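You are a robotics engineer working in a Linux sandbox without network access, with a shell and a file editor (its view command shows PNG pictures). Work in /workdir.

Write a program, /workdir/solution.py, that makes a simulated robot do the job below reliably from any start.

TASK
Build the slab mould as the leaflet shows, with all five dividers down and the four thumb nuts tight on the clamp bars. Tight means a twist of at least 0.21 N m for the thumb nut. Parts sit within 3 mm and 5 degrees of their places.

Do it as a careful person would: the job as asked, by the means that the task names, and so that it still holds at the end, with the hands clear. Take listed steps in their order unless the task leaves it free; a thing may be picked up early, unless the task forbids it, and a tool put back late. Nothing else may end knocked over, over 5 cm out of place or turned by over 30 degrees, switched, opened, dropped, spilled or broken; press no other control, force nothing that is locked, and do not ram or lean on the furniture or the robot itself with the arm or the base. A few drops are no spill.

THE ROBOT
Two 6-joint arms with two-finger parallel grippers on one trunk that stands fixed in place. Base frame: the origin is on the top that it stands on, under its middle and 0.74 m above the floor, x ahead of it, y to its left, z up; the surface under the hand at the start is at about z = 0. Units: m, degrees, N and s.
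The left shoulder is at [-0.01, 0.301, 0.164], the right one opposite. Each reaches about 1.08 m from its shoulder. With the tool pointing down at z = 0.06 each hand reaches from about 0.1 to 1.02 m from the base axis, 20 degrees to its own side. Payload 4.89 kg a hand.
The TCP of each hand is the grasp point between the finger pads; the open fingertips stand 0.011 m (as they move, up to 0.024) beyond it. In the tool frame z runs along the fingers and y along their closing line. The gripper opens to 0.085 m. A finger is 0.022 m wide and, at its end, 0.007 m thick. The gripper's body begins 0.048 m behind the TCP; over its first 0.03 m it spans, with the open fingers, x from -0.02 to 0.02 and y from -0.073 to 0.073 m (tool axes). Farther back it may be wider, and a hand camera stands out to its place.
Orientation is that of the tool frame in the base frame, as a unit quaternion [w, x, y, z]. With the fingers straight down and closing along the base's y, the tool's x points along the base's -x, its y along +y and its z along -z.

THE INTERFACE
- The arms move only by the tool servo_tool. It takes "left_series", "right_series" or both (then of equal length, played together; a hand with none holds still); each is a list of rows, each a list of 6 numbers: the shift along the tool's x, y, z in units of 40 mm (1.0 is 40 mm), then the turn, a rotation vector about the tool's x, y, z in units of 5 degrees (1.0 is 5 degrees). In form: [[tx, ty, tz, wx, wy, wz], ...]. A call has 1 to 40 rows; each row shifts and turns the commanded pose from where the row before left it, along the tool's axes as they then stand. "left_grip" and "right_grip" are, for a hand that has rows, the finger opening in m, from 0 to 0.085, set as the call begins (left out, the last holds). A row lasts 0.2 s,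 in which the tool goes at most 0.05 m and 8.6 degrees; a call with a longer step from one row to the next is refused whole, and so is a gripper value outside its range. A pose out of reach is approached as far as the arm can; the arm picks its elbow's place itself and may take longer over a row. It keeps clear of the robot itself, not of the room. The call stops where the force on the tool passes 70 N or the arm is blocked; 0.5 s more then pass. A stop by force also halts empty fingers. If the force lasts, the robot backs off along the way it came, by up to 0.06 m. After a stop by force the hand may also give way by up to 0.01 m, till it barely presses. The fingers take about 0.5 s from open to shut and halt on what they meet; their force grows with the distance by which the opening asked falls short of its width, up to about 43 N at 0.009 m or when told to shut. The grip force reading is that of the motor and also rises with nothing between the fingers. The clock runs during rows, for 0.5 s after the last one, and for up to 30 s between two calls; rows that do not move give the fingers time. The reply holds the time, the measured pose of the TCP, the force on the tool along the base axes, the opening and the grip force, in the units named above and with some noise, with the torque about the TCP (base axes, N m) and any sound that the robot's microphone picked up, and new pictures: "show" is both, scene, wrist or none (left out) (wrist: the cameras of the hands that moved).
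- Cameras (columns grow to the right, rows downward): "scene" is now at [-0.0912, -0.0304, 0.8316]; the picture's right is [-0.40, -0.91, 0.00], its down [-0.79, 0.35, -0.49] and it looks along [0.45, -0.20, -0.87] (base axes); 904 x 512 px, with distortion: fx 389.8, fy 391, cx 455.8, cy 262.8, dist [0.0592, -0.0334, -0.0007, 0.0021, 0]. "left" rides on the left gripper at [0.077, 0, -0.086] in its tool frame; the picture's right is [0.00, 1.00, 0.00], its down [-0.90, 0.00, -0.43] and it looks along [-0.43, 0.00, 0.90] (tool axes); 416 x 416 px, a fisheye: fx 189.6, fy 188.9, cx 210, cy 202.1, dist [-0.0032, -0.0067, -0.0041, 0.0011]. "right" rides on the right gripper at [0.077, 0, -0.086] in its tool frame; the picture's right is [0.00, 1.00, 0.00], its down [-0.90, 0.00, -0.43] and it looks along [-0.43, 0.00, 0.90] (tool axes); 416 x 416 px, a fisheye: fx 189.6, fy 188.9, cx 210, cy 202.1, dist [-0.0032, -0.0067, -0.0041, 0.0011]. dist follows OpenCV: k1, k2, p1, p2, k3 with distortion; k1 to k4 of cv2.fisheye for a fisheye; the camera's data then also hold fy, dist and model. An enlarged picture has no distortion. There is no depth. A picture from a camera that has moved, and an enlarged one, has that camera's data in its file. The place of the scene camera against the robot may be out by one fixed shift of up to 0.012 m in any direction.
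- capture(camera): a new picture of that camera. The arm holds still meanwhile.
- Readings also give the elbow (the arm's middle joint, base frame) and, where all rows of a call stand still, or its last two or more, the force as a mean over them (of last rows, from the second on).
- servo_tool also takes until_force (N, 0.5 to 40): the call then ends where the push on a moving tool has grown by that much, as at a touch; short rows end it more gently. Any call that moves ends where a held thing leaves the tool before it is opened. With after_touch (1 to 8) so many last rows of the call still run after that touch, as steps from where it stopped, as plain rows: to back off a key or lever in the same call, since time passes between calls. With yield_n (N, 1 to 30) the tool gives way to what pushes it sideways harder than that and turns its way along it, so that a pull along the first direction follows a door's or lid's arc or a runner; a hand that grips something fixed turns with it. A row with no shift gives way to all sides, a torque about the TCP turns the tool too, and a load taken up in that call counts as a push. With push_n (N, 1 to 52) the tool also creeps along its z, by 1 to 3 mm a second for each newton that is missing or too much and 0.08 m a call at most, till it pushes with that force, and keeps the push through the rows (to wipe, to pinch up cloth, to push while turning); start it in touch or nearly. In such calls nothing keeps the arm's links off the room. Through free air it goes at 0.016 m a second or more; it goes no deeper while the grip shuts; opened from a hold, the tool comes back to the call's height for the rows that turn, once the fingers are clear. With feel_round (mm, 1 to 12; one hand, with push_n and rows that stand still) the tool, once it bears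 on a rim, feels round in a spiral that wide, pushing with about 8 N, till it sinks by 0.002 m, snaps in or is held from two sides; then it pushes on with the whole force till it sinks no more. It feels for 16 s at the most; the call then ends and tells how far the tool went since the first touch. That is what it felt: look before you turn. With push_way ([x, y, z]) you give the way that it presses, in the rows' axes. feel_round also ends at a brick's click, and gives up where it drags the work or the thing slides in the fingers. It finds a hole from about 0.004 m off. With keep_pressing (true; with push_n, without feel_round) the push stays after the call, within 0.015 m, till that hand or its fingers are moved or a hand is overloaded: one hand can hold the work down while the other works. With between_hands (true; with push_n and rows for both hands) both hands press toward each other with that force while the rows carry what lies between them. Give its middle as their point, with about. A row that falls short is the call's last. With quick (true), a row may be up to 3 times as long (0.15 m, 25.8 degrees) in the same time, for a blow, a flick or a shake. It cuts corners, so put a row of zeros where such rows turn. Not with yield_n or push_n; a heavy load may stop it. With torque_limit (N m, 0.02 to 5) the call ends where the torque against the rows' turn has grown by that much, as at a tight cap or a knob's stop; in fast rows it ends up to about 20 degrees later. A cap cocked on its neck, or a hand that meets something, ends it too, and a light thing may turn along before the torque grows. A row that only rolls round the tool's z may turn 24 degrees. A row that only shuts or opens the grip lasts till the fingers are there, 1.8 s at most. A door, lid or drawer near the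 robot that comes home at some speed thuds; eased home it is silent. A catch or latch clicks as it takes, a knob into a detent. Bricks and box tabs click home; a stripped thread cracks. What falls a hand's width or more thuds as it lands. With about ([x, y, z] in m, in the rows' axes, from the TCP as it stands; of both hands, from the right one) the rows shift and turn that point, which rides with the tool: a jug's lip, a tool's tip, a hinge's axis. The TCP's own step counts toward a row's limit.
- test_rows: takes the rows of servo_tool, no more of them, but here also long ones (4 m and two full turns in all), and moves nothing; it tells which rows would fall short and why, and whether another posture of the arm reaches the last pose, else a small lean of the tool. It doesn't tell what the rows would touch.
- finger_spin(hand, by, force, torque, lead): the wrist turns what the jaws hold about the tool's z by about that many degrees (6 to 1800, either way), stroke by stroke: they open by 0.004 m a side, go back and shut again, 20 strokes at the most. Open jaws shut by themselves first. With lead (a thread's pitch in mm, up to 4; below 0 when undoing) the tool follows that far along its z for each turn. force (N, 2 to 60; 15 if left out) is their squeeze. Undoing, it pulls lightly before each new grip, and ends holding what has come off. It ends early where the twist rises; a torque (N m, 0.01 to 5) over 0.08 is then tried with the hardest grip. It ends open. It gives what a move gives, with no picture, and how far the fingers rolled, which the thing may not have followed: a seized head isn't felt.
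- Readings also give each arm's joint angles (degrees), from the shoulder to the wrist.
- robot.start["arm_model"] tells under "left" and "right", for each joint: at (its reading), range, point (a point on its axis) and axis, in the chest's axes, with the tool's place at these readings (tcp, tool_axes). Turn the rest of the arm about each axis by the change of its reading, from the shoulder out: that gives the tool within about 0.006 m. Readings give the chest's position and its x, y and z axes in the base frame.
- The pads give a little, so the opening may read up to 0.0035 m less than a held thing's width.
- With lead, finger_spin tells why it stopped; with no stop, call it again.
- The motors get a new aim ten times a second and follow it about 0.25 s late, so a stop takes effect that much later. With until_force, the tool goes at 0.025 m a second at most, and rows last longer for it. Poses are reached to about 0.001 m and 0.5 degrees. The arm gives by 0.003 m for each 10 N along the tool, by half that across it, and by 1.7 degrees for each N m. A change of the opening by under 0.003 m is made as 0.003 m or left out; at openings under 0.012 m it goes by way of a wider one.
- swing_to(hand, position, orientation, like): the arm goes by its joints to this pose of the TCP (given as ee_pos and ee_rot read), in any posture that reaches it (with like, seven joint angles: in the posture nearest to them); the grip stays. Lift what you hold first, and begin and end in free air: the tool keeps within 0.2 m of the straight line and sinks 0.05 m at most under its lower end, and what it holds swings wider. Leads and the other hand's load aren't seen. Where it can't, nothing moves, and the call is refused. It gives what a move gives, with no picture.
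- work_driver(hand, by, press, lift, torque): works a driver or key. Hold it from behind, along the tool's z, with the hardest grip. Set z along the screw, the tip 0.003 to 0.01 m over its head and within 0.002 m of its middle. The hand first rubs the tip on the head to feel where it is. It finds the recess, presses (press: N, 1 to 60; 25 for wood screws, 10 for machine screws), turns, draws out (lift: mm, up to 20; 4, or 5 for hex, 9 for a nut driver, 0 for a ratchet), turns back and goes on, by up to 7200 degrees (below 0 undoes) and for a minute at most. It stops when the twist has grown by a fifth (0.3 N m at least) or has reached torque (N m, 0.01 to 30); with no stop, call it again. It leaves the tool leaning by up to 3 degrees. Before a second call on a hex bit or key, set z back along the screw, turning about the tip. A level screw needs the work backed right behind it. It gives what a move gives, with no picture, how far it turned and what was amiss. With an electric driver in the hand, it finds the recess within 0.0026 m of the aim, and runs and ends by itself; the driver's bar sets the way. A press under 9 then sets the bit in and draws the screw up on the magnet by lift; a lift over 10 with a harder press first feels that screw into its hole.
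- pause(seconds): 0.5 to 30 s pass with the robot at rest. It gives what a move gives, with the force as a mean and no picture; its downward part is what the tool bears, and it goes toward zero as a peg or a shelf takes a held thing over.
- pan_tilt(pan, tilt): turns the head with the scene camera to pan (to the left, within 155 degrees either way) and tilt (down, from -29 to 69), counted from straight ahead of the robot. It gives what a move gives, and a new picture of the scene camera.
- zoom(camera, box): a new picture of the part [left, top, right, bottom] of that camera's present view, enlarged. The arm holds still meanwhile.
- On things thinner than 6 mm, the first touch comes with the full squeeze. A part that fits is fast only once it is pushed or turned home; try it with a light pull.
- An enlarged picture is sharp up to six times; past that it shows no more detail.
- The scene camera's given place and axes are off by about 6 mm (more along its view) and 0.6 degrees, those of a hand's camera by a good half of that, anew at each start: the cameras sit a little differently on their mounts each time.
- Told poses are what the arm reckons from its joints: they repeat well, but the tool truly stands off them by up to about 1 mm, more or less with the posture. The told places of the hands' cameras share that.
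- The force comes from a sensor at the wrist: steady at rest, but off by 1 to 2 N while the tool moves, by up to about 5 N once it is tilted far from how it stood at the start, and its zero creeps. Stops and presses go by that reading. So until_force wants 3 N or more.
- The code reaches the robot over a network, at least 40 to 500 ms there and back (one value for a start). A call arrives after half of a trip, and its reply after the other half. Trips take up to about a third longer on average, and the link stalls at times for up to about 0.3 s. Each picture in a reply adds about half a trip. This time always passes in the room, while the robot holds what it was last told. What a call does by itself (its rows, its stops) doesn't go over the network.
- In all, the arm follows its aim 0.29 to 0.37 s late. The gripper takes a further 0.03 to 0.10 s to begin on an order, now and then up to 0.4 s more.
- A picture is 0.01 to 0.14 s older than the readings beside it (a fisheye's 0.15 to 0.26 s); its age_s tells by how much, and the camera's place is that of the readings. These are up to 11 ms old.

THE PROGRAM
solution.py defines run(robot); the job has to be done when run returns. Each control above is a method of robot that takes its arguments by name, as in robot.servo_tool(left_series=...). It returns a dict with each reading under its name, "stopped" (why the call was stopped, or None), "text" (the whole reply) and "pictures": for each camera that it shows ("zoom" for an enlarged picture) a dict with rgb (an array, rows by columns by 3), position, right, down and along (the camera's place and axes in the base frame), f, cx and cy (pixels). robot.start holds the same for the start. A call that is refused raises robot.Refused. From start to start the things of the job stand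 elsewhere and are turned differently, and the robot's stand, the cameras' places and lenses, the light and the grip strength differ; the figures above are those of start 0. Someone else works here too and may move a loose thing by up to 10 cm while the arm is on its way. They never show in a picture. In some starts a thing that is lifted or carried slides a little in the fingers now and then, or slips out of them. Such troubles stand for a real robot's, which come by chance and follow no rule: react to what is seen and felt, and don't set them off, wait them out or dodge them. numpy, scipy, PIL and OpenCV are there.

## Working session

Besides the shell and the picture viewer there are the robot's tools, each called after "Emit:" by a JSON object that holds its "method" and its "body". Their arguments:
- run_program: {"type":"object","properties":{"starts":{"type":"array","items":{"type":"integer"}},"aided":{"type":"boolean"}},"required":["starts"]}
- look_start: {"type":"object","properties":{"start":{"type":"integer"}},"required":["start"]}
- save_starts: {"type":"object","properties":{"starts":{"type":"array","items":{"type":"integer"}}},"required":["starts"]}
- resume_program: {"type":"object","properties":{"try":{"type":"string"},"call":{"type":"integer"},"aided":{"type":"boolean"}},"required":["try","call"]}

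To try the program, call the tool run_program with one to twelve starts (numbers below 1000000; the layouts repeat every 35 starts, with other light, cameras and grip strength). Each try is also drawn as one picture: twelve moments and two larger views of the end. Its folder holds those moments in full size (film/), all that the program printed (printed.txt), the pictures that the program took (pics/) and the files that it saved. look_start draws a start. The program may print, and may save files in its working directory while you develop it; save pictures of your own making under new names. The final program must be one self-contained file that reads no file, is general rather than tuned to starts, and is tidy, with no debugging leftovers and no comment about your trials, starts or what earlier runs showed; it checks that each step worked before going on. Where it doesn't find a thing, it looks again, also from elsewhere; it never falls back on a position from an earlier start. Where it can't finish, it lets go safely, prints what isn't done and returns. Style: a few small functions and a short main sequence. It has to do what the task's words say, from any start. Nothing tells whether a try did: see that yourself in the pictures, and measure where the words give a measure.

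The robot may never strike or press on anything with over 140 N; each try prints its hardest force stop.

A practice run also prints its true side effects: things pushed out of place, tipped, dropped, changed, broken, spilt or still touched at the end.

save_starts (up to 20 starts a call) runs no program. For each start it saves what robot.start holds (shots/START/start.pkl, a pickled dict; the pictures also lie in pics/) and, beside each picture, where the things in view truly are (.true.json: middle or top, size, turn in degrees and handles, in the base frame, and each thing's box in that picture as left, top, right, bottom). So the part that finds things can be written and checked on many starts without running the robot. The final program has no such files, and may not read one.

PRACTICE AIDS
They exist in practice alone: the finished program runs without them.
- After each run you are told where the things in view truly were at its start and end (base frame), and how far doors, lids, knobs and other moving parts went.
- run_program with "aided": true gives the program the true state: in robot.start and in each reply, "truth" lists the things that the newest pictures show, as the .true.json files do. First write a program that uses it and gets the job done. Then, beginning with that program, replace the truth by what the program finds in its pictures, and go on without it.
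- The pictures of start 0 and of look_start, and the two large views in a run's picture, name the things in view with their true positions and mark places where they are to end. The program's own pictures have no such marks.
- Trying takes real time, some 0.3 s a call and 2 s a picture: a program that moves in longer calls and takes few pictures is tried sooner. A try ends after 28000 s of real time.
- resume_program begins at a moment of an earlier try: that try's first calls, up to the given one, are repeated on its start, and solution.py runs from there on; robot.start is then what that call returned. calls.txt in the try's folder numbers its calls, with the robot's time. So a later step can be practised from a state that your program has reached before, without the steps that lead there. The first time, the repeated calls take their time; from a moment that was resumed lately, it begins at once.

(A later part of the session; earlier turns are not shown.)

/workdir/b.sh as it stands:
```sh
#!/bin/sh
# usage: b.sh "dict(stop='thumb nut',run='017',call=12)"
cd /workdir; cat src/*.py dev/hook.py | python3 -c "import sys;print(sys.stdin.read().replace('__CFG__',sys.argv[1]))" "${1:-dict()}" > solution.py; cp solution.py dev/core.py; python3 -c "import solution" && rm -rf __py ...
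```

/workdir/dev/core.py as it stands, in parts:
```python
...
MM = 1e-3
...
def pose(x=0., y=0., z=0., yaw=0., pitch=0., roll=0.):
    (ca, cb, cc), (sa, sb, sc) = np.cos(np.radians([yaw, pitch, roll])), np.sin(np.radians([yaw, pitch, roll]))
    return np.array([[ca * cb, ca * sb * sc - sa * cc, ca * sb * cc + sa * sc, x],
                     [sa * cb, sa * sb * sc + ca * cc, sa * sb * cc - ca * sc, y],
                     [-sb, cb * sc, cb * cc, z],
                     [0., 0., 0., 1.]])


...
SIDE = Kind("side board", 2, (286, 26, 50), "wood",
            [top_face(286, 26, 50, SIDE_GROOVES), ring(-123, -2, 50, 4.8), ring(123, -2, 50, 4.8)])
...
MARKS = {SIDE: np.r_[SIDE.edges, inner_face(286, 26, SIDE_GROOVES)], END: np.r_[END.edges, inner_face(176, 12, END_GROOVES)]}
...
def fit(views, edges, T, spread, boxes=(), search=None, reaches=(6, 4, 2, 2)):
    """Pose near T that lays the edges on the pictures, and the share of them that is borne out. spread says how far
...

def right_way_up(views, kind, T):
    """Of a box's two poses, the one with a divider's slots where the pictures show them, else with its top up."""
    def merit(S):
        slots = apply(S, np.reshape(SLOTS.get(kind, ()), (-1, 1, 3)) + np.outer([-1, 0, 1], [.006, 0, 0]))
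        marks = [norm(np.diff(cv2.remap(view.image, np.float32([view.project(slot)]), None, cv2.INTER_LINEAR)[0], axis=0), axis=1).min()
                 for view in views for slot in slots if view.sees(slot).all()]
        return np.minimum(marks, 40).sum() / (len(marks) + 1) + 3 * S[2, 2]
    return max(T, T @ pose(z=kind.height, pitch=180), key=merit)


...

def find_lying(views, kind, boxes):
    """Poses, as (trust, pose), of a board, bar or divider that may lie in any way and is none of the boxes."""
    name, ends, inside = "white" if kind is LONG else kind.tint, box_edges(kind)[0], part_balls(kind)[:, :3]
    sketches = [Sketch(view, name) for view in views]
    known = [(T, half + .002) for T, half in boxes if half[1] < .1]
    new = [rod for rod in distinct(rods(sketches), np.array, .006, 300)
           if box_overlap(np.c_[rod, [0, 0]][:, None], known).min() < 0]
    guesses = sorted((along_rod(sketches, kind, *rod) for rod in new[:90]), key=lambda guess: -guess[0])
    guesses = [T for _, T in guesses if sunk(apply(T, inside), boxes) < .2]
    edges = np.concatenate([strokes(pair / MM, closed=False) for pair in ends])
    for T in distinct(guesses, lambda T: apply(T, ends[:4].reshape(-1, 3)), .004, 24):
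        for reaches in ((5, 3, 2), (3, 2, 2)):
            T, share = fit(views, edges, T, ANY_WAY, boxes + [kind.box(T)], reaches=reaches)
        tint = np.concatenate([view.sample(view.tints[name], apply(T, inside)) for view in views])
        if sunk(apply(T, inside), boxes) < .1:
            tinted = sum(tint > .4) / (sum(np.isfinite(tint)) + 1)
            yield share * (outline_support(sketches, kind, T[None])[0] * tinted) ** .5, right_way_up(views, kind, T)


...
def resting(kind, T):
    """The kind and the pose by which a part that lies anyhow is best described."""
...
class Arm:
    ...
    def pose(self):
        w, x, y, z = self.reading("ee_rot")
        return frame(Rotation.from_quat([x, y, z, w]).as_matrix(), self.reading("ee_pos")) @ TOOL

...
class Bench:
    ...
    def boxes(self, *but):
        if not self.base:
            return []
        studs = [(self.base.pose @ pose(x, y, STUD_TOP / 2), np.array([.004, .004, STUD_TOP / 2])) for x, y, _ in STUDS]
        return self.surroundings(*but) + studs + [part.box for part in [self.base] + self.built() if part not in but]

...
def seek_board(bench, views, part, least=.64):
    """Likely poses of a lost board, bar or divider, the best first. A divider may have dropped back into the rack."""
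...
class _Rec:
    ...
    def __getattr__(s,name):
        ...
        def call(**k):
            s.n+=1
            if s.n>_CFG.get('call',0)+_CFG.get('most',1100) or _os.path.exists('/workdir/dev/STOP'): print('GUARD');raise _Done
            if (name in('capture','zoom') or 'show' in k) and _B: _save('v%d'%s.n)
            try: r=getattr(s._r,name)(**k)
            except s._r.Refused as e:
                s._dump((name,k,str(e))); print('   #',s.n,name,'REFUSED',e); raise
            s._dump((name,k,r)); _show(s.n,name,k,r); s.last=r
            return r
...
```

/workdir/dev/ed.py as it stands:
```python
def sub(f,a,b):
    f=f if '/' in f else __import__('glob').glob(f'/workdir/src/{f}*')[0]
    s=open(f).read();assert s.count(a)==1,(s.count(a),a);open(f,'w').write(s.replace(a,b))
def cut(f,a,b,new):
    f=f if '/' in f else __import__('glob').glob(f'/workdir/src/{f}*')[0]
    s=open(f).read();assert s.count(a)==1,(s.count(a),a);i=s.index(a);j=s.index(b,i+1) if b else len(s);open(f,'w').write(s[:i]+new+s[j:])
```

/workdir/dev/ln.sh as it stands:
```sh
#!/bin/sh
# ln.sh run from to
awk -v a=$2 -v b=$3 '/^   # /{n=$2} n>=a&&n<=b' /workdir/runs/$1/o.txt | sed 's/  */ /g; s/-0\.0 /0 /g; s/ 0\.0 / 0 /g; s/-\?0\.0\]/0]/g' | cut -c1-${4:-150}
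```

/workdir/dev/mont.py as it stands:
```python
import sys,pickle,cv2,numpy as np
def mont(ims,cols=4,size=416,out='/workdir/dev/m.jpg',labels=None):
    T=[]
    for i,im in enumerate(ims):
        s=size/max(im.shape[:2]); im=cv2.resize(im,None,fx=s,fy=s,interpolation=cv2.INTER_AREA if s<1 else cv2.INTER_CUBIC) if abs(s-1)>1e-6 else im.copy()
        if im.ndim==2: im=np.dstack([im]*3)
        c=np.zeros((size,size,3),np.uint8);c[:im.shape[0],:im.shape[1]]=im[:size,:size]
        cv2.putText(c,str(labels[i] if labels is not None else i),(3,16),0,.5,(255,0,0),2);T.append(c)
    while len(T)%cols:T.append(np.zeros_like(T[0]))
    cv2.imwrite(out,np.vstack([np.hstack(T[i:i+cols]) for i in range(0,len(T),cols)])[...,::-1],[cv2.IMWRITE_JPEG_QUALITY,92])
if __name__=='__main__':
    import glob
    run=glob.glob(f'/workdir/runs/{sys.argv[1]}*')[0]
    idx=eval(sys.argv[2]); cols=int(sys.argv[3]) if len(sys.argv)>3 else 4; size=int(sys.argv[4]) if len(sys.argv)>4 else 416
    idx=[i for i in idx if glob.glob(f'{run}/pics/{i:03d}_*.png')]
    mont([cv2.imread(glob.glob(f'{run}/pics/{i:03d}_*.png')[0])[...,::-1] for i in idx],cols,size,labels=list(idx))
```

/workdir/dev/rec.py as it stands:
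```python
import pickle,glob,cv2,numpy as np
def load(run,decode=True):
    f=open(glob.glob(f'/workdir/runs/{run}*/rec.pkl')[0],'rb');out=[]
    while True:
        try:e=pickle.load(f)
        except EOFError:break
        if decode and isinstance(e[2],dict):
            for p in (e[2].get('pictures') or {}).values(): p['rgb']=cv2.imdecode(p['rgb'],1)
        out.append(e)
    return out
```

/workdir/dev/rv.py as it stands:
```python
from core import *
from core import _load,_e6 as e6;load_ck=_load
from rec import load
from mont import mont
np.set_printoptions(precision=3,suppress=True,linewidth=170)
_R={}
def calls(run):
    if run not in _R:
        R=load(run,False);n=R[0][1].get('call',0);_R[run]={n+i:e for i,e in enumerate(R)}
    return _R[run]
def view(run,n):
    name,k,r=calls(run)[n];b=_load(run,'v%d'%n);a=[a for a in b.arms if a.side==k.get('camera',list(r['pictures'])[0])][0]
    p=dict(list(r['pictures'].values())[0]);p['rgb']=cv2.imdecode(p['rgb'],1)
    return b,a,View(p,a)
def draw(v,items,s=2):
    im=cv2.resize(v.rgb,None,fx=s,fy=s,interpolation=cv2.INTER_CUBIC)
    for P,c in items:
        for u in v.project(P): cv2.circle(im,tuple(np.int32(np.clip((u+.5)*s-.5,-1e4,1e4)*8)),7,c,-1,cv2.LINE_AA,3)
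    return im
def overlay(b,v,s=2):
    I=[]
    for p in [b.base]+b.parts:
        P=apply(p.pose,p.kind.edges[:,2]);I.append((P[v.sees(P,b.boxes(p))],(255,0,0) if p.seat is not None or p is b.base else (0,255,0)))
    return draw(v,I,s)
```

```bash
cd /workdir; dev/ln.sh 046_start137 203 225 | cut -c1-170; python3 dev/sm.py 046; ./b.sh "dict(run='045_start126',call=100,stop='end board',most=200)"
```

```text
 # 204 t455 L 7 [270.4 56.2 379.7 | -40.0 -0.2 -0.2] F -0.4 -0.5 -0.6 M 0.03 -0.07 -0.04 w60.9 
 # 205 t458 R 13 grip=0.06 [616.5 -53.1 139.1 | 88.4 0.3 -5.9] F -0.5 1.0 -0.5 M -0.13 -0.02 0.01 w60.9 
 # 206 t459 R 1 LOOK [616.9 -53.1 139.7 | 88.4 0.2 -6.0] F -0.29 0.74 -0.93 M -0.09 -0.03 0 w60.9 
 confirm thumb nut[550.9 -0.6 0 | 30.0 0 0] 0.85
 confirm thumb nut[524.8 -64.0 0 | 0 0.0 0] 0.97
 confirm side board[627.0 -53.2 0 | 88.3 0 0] 0.82
> take grip 1.0 right side board[627.0 -53.2 0 | 88.3 0 0] hand[0.0 1.8 54.4 | 0 0.0 -6.0] o40
 # 207 t462 R 2 grip=0.04 [620.8 -53.7 95.0 | 88.4 0.2 -6.0] F 0.5 1.0 -0.2 M -0.15 0.1 -0.02 w39.5 
 # 208 t464 R 1 until_force=6 [625.2 -53.3 55.0 | 88.4 0.2 -6.0] F 0.3 0.8 -0.1 M -0.11 0.08 -0.03 w39.5 
 # 209 t466 R 1 LOOK [625.3 -53.4 55.0 | 88.4 0.2 -6.0] F 0.23 0.63 0 M -0.11 0.15 -0.03 w39.5 
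 confirm side board[626.6 -52.8 0 | 88.2 0 0] 0.98
 # 210 t467 R 1 grip=0.0 [625.4 -53.3 55.6 | 88.4 0.2 -6.0] F 0.28 0.75 1.22 M -0.09 0.11 -0.03 w25.9 
 # 211 t468 R 1 LOOK [625.3 -53.3 55.6 | 88.4 0.2 -6.0] F 0.72 0.96 1.87 M -0.04 0.1 -0.02 w25.9 
 # 212 t472 R 2 until_force=12 [616.2 -52.7 139.5 | 88.4 0.2 -6.0] F 0.3 0.6 -3.2 M -0.09 0.07 -0.01 w25.9 
> set_down grip 1.0 right side board[626.6 -52.8 0 | 88.2 0 0] hand[0.0 1.8 54.4 | 0 0.0 -6.0] o40 [600.0 200.0 0 | 88.3 0 0]
 # 213 t474 L 2 [330.0 97.6 380.2 | -30.1 0.2 -0.3] F -0.3 -0.5 -0.1 M 0.04 -0.06 -0.02 w60.9 
 # 214 t476 R 8 [599.2 199.4 180.4 | 88.4 0.2 -6.0] F 0.2 0.7 -1.7 M -0.08 0.07 -0.02 w25.9 
 # 215 t477 R 2 [599.2 198.6 105.6 | 88.4 0.2 -6.1] F 0.2 0.8 -1.6 M -0.12 0.08 -0.01 w25.9 
 # 216 t481 R 2 until_force=8 [599.5 198.6 55.6 | 88.4 0.2 -6.0] F -0.1 1.2 -1.1 M -0.29 0.07 -0.05 w25.9 STOP touch 
 # 217 t482 R 1 LOOK [599.5 198.6 55.8 | 88.4 0.2 -6.0] F 0.2 0.83 -2.05 M -0.12 0.09 -0.01 w25.9 
 # 218 t483 R 1 grip=0.04 [599.6 198.6 55.9 | 88.4 0.2 -6.0] F 0.25 0.73 -0.21 M -0.14 0.08 -0.01 w40.9 
 # 219 t484 R 1 [594.1 198.9 100.0 | 88.4 0.2 -6.1] F -0.5 0 -1.0 M 0 -0.05 -0.02 w40.9 
 # 220 t486 R 1 grip=0.06 [590.6 199.1 140.1 | 88.4 0.2 -6.0] F 0.7 1.5 0 M -0.23 0.14 -0.03 w60.9 
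===== side board call 220 t 485.7 cpu 4
> inspect grip 0.2 right side board[600.0 200.0 0 | 88.3 0 0] hand[0.0 0 53.0 | 0 0.0 0] o40
 # 221 t487 R 3 grip=0.06 [600.8 199.4 137.7 | 88.4 0.2 -0.2] F 0.6 0.2 -0.6 M -0.04 0.12 -0.02 w60.9 
 # 222 t488 R 1 LOOK [600.8 199.4 137.8 | 88.4 0.2 -0.2] F 0.52 0.38 -0.61 M -0.05 0.09 -0.03 w60.9 
 confirm end board[500.5 50.7 0 | 59.7 0 0] 1.00
 confirm thumb nut[550.4 0 0.0 | 30.0 0 0] 0.95
 confirm side board[604.8 198.5 0 | 88.2 0 0] 1.00
> take grip 0.2 right side board[604.8 198.5 0 | 88.2 0 0] hand[0.0 0 53.0 | 0 0.0 0] o40
 # 223 t491 R 2 grip=0.04 [606.1 198.3 93.1 | 87.7 0.2 -0.1] F 1.3 0 -0.3 M -0.02 0.19 0.01 w40.9 
 # 224 t493 R 1 until_force=6 [606.1 198.3 52.8 | 87.7 0.2 -0.1] F 0.7 1.0 0 M -0.14 0.12 0 w40.9 
 # 225 t494 R 1 LOOK [606.1 198.3 53.0 | 87.7 0.2 -0.1] F 0.59 0.69 -0.04 M -0.08 0.13 -0.01 w40.9 
 confirm side board[604.5 198.9 0 | 88.1 0 0] 0.99
## 046_start137
  si@203 [set_down@212] si@220 en@248 END t 531.0 cpu 6
```

Emit:
{"method": "resume_program", "body": {"try": "045_start126", "call": 100}}

```text
start 126: the program ran to its end; ended at 521 s after 106 calls; force stops 0; side effects: none; picture: runs/047_start126/film.png
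truly, at the start (base frame, m): slab mould base middle [0.283, -0.174, 0.046], turned -11.0 degrees; side board middle [0.288, 0.033, 0.025], turned -10.0 degrees; end board middle [0.4, 0.19, 0.025], turned -1.0 degrees; clamp bar middle [0.553, -0.537, 0.006], turned 150.0 degrees; side board middle [0.335, 0.125, 0.025], turned 179.0 degrees; end board middle [0.301, 0.258, 0.025], turned -173.0 degrees; clamp bar middle [0.239, -0.576, 0.006], turned 2.0 degrees; long divider middle [0.326, -0.388, 0.028], turned 2.0 degrees; long divider middle [0.327, -0.421, 0.028], turned 2.0 degrees; cross divider middle [0.328, -0.454, 0.028], turned 2.0 degrees; cross divider middle [0.33, -0.487, 0.028], turned 2.0 degrees; cross divider middle [0.331, -0.52, 0.028], turned 2.0 degrees; thumb nut middle [0.504, 0.265, 0.009], turned -80.0 degrees; thumb nut middle [0.532, 0.117, 0.009], turned -89.0 degrees; thumb nut middle [0.604, -0.404, 0.009], turned 98.0 degrees; thumb nut middle [0.488, -0.414, 0.009], turned 149.0 degrees
truly, at the end (base frame, m): slab mould base middle [0.294, -0.158, 0.046], turned -11.0 degrees; side board middle [0.276, -0.254, 0.041], turned 169.0 degrees; end board middle [0.4, 0.19, 0.025], turned -1.0 degrees; clamp bar middle [0.553, -0.537, 0.006], turned 150.0 degrees; side board middle [0.314, -0.064, 0.041], turned 169.0 degrees; end board middle [0.301, 0.258, 0.025], turned -173.0 degrees; clamp bar middle [0.239, -0.576, 0.006], turned 2.0 degrees; long divider middle [0.326, -0.388, 0.028], turned 2.0 degrees; long divider middle [0.327, -0.421, 0.028], turned 2.0 degrees; cross divider middle [0.328, -0.454, 0.028], turned 2.0 degrees; cross divider middle [0.33, -0.487, 0.028], turned 2.0 degrees; cross divider middle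 [0.331, -0.52, 0.028], turned 2.0 degrees; thumb nut middle [0.504, 0.265, 0.009], turned -80.0 degrees; thumb nut middle [0.532, 0.117, 0.009], turned -89.0 degrees; thumb nut middle [0.604, -0.404, 0.009], turned 98.0 degrees; thumb nut middle [0.488, -0.414, 0.009], turned 149.0 degrees
```

```bash
cd /workdir; python3 dev/sm.py 047; grep -v '^   #' runs/047_start126/o.txt | grep -v -e confirm -e '  err' -e TRUE -e back_off| cut -c1-190
```

```text
## 047_start126
  si@100 [recover@0] tNone [hand_over@117] !121 the right arm was stopped on its way (stopped in row 2 (righ; si@122 [put_aside@122] [set_down@122] si@129 [recover@129] tNone [hand_over@147] [put_aside@156] [set_down@156] si@164 [recover@164] tNone si@176 [wiggle@196] 
 en@206 END t 520.9 cpu 45
===== side board call 100 t 291.2 cpu 1
> recover side board[176.5 13.4 -0.8 | -11.9 0.3 1.1]
      cands 0.73[182.  38.  13.] t90 0.73[182.  38.  13.] t90 0.73[182.  38.  13.] t90 0.73[182.  38.  13.] t90 0.73[182.  38.  13.] t90
      found side board [286.  50.  26.] False [176.8 13.4 0.2 | 167.9 -0.2 0.2]
> take grip 0.8 left side board[176.8 13.4 0.2 | 167.9 -0.2 0.2] hand[29.0 0.0 25.0 | 180.0 0.0 0.0] o64
> hand_over grip 0.8 left side board[176.8 13.4 0.2 | 167.9 -0.2 0.2] hand[29.0 0.0 25.0 | 180.0 0.0 0.0] o64
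!! TROUBLE the right arm was stopped on its way (stopped in row 2 (right hand): the force on the tool changed by as much as was asked; the commanded pose now lies on the row's line, as far a
===== side board call 122 t 351.4 cpu 20
> put_aside grip 0.8 left side board[176.8 13.4 0.2 | 167.9 -0.2 0.2] hand[29.0 0.0 25.0 | 180.0 0.0 0.0] o64
> set_down grip 0.8 left side board[428.8 -86.8 168.5 | 180.0 0.0 45.0] hand[29.0 0.0 25.0 | 180.0 0.0 0.0] o64 [350.0 50.0 0.0 | 150.0 0.0 0.0]
===== side board call 129 t 364.1 cpu 21
> recover side board[350.0 50.0 0.0 | 150.0 0.0 0.0]
      cands 0.86[335.  30.  13.] t88 0.85[335.  30.  13.] t87 0.85[335.  30.  13.] t88 0.85[335.  30.  13.] t88 0.85[335.  30.  13.] t88
      found side board [286.  50.  26.] False [347.7 51.8 0.7 | -29.5 0.1 2.5]
> take grip 0.1 left side board[347.7 51.8 0.7 | -29.5 0.1 2.5] hand[0.0 0.0 25.0 | 0.0 0.0 0.0] o64
> hand_over grip 0.1 left side board[347.7 51.8 0.7 | -29.5 0.1 2.5] hand[0.0 0.0 25.0 | 0.0 0.0 0.0] o64
> put_aside grip 0.0 right side board[347.7 51.8 0.7 | -29.5 0.1 2.5] hand[-60.9 0.0 53.0 | 180.0 0.0 0.0] o50
> set_down grip 0.0 right side board[306.6 152.4 157.6 | -154.2 0.9 -44.5] hand[-60.9 0.0 53.0 | 180.0 0.0 0.0] o50 [300.0 100.0 0.0 | 180.0 0.0 0.0]
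===== side board call 164 t 449.4 cpu 41
> recover side board[300.0 100.0 0.0 | 180.0 0.0 0.0]
      found side board [286.  26.  50.] False [299.5 100.5 0.0 | -0.4 0.0 0.0]
===== side board call 176 t 466.1 cpu 43
> inspect grip 0.2 left side board[299.5 100.5 0.0 | -0.4 0.0 0.0] hand[0.0 0.0 53.0 | 0.0 0.0 0.0] o40
> take grip 0.2 left side board[299.6 101.2 0.0 | -0.4 0.0 0.0] hand[0.0 0.0 53.0 | 0.0 0.0 0.0] o40
> build_in plan 0.5 slot0 turn0 grip 0.2 left side board[299.7 101.6 0.0 | -0.5 0.0 0.0] hand[0.0 0.0 53.0 | 0.0 0.0 0.0] o40
      hold [-0.8 0.3 -52.6 | -0.3 0.0 0.0] 0.96
      mould 0.92 [295.0 -158.2 0.0 | -11.5 0.0 0.0] s1(-0.1 -0.1 0.2)
> wiggle left 0.002 0.002
excess 0.1
      mould 0.96 [295.1 -158.8 0.0 | -11.3 0.0 0.0] s1(-0.3 -0.0 0.0) s0(-0.1 -0.1 0.1)
===== end board call 206 t 520.9 cpu 44
END t 520.9 cpu 45
```

```bash
cd /workdir; cat > /tmp/e.py <<'E'
import sys; sys.path.insert(0,'/workdir/dev')
from ed import *
sub('27','''def right_way_up(views, kind, T):
    """Of a box's two poses, the one with a divider's slots where the pictures show them, else with its top up."""
    def merit(S):
''','''def grooves_up(views, kind, T):
    """Whether a board that lies on its side shows its grooves."""
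    walls = MARKS[kind][np.ptp(MARKS[kind][..., 2], axis=1) > MM]
    return fit(views, walls, T @ pose(yaw=180 * (T[2, 1] < 0)), dict(x=.002), reaches=(3, 2, 2))[1] > .5


def right_way_up(views, kind, T, before):
    """Of a box's two poses, the one with a divider's slots where the pictures show them, else the one that the part
    comes to when it tips over from its pose before."""
    top = before[:3, 2] + [0, 0, 1]
    if kind in MARKS:
        top += before[:3, 1] * (-1 if grooves_up(views, kind, T) else 1)

    def merit(S):
''')
sub('27','(len(marks) + 1) + 3 * S[2, 2]','(len(marks) + 1) + 1.5 * S[:3, 2] @ top')
sub('27','''def find_lying(views, kind, boxes):
    """Poses, as (trust, pose), of a board, bar or divider that may lie in any way and is none of the boxes."""
''','''def find_lying(views, part, boxes):
    """Poses, as (trust, pose), of a lost board, bar or divider that may lie in any way and is none of the boxes."""
    kind = part.kind.standing
    before = part.pose if part.kind is kind else part.pose @ part.kind.step
''')
sub('27','right_way_up(views, kind, T)\n','right_way_up(views, kind, T, before)\n')
sub('55','find_lying(views, kind, boxes)','find_lying(views, part, boxes)')
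E
python3 /tmp/e.py; ./b.sh "dict(most=1400)"
grep -n -E "found (side|end) board \[(286|176)\.  50" runs/*/o.txt | cut -c1-150
```

```text
runs/045_start126/o.txt:233:      found side board [286.  50.  26.] False [294.0 -11.3 -0.8 | -11.9 0.3 1.1]
runs/045_start126/o.txt:255:      found side board [286.  50.  26.] False [177.1 14.6 0.7 | -12.1 0.4 3.1]
runs/047_start126/o.txt:14:      found side board [286.  50.  26.] False [176.8 13.4 0.2 | 167.9 -0.2 0.2]
runs/047_start126/o.txt:61:      found side board [286.  50.  26.] False [347.7 51.8 0.7 | -29.5 0.1 2.5]
```

```bash
cd /workdir; grep -c hand_over runs/*/o.txt | grep -v ':0'; grep -n -E "found (side|end) board" runs/*/o.txt | grep -v 045_start137 | cut -c1-150
cat > /tmp/d.py <<'E'
import sys;sys.path.insert(0,'/workdir/dev')
from rv import *
import core
for run,a,z in (('045_start126',84,94),('047_start126',129,140)):
    C=calls(run);vs=[view(run,n) for n in range(a+1,z+1) if 'show' in C[n][1]][:5]
    b=vs[-1][0];views=[v for _,_,v in vs];part=b.lost[0]
    T=seek_board(b,views,part)[0]
    print(run,e6(part.pose),'->',e6(T),T[:3,2],e6(resting(SIDE,T)[1]))
    walls = MARKS[SIDE][np.ptp(MARKS[SIDE][..., 2], axis=1) > MM]
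    for dx in (0,.002,.004,-.002,-.004,.02,-.025,.035):
        print(dx,'%.2f'%fit(views, walls, T @ pose(dx,yaw=180 * (T[2, 1] < 0)), dict(x=.002), reaches=(3, 2, 2))[1],end='; ')
    print()
E
cd dev; python3 /tmp/d.py
```

```text
runs/028_start16/o.txt:3
runs/037_start58/o.txt:1
runs/045_start126/o.txt:10
runs/047_start126/o.txt:2
runs/034_start20/o.txt:161:      found side board [286.  26.  50.] False [169.7 -151.0 0.5 | 6.7 0.1 0.3]
runs/034_start20/o.txt:200:      found side board [286.  26.  50.] False [169.7 -151.1 0.5 | 7.0 0.1 0.2]
runs/034_start20/o.txt:333:      found end board [176.  12.  50.] False [235.3 -19.8 1.2 | 4.0 0.4 -0.2]
runs/037_start44/o.txt:1148:      found end board [176.  12.  50.] False [343.6 -131.6 50.8 | 10.0 -15.1 8.4]
runs/037_start44/o.txt:1181:      found end board [176.  12.  50.] False [300.3 -50.1 -0.2 | 29.7 -0.5 -0.3]
runs/045_start126/o.txt:233:      found side board [286.  50.  26.] False [294.0 -11.3 -0.8 | -11.9 0.3 1.1]
runs/045_start126/o.txt:255:      found side board [286.  50.  26.] False [177.1 14.6 0.7 | -12.1 0.4 3.1]
runs/045_start39/o.txt:270:      found end board [176.  12.  50.] False [149.5 -255.2 0.0 | -100.4 0.0 0.0]
runs/047_start126/o.txt:14:      found side board [286.  50.  26.] False [176.8 13.4 0.2 | 167.9 -0.2 0.2]
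runs/047_start126/o.txt:61:      found side board [286.  50.  26.] False [347.7 51.8 0.7 | -29.5 0.1 2.5]
runs/047_start126/o.txt:105:      found side board [286.  26.  50.] False [299.5 100.5 0.0 | -0.4 0.0 0.0]
045_start126 [307.1 -85.8 128.4 | -10.4 0.2 0.4] -> [299.2 13.1 12.4 | -11.9 0.2 90.7] [-0.207 -0.978 -0.012] [294.0 -11.2 -0.9 | 168.1 -0.2 -0.7]
0 0.90; 0.002 0.89; 0.004 0.85; -0.002 0.88; -0.004 0.89; 0.02 0.26; -0.025 0.12; 0.035 0.03; 
047_start126 [350.0 50.0 0.0 | 150.0 0.0 0.0] -> [359.7 73.0 15.0 | -29.5 0.1 92.4] [-0.492 -0.869 -0.043] [347.7 51.7 0.9 | 150.5 -0.1 -2.4]
0 0.99; 0.002 0.99; 0.004 1.00; -0.002 0.99; -0.004 0.99; 0.02 0.30; -0.025 0.11; 0.035 0.05; 
```

```bash
cd /workdir; cat dev/mall.sh; dev/mall.sh 20 26 32 4 2>&1 | tail -12 | cut -c1-250
```

```text
#!/bin/sh
cd /workdir/dev; export OMP_NUM_THREADS=1 OPENBLAS_NUM_THREADS=1
echo ${@:-$(seq 0 34)} | tr ' ' '\n' | xargs -P2 -n1 timeout 250 python3 mock.py > m0.txt 2>&1; grep -v "^ " m0.txt | sort -n | python3 -c "
import sys,re
for l in sys.stdin: print(re.sub(r'(BACK\([^)]*\) ?)\1+',r'\1* ',l.rstrip())[:260])"
4 OK  cpu138 rows934 SLIDEr0.1 [60, 0] 15 eL1.8 SETr0.1 nut SLIDEr0.1 [-45, 180] -45 SETr0.6 nut nR1.6
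20 OK  cpu27 rows1077 SLIDEl0.2 [0, 20] 15 SETr0.2 board SLIDEr0.6 [-30, 100] 30 sL2.7 SLIDEl0.2 [0, 80] 15 lR1.9 bR1.7 SETr3.4 bar
26 OK  cpu58 rows1091 SETr0.4 nut SLIDEl1.0 [75, 20] 0 sL1.7 SETr0.1 nut SLIDEr0.3 [0, 280] 0 bR1.7
32 OK  cpu81 rows963 SLIDEl0.3 [45, 40] 0 eL1.8 SLIDEr0.1 [0, 220] -15 SETr0.6 nut
```

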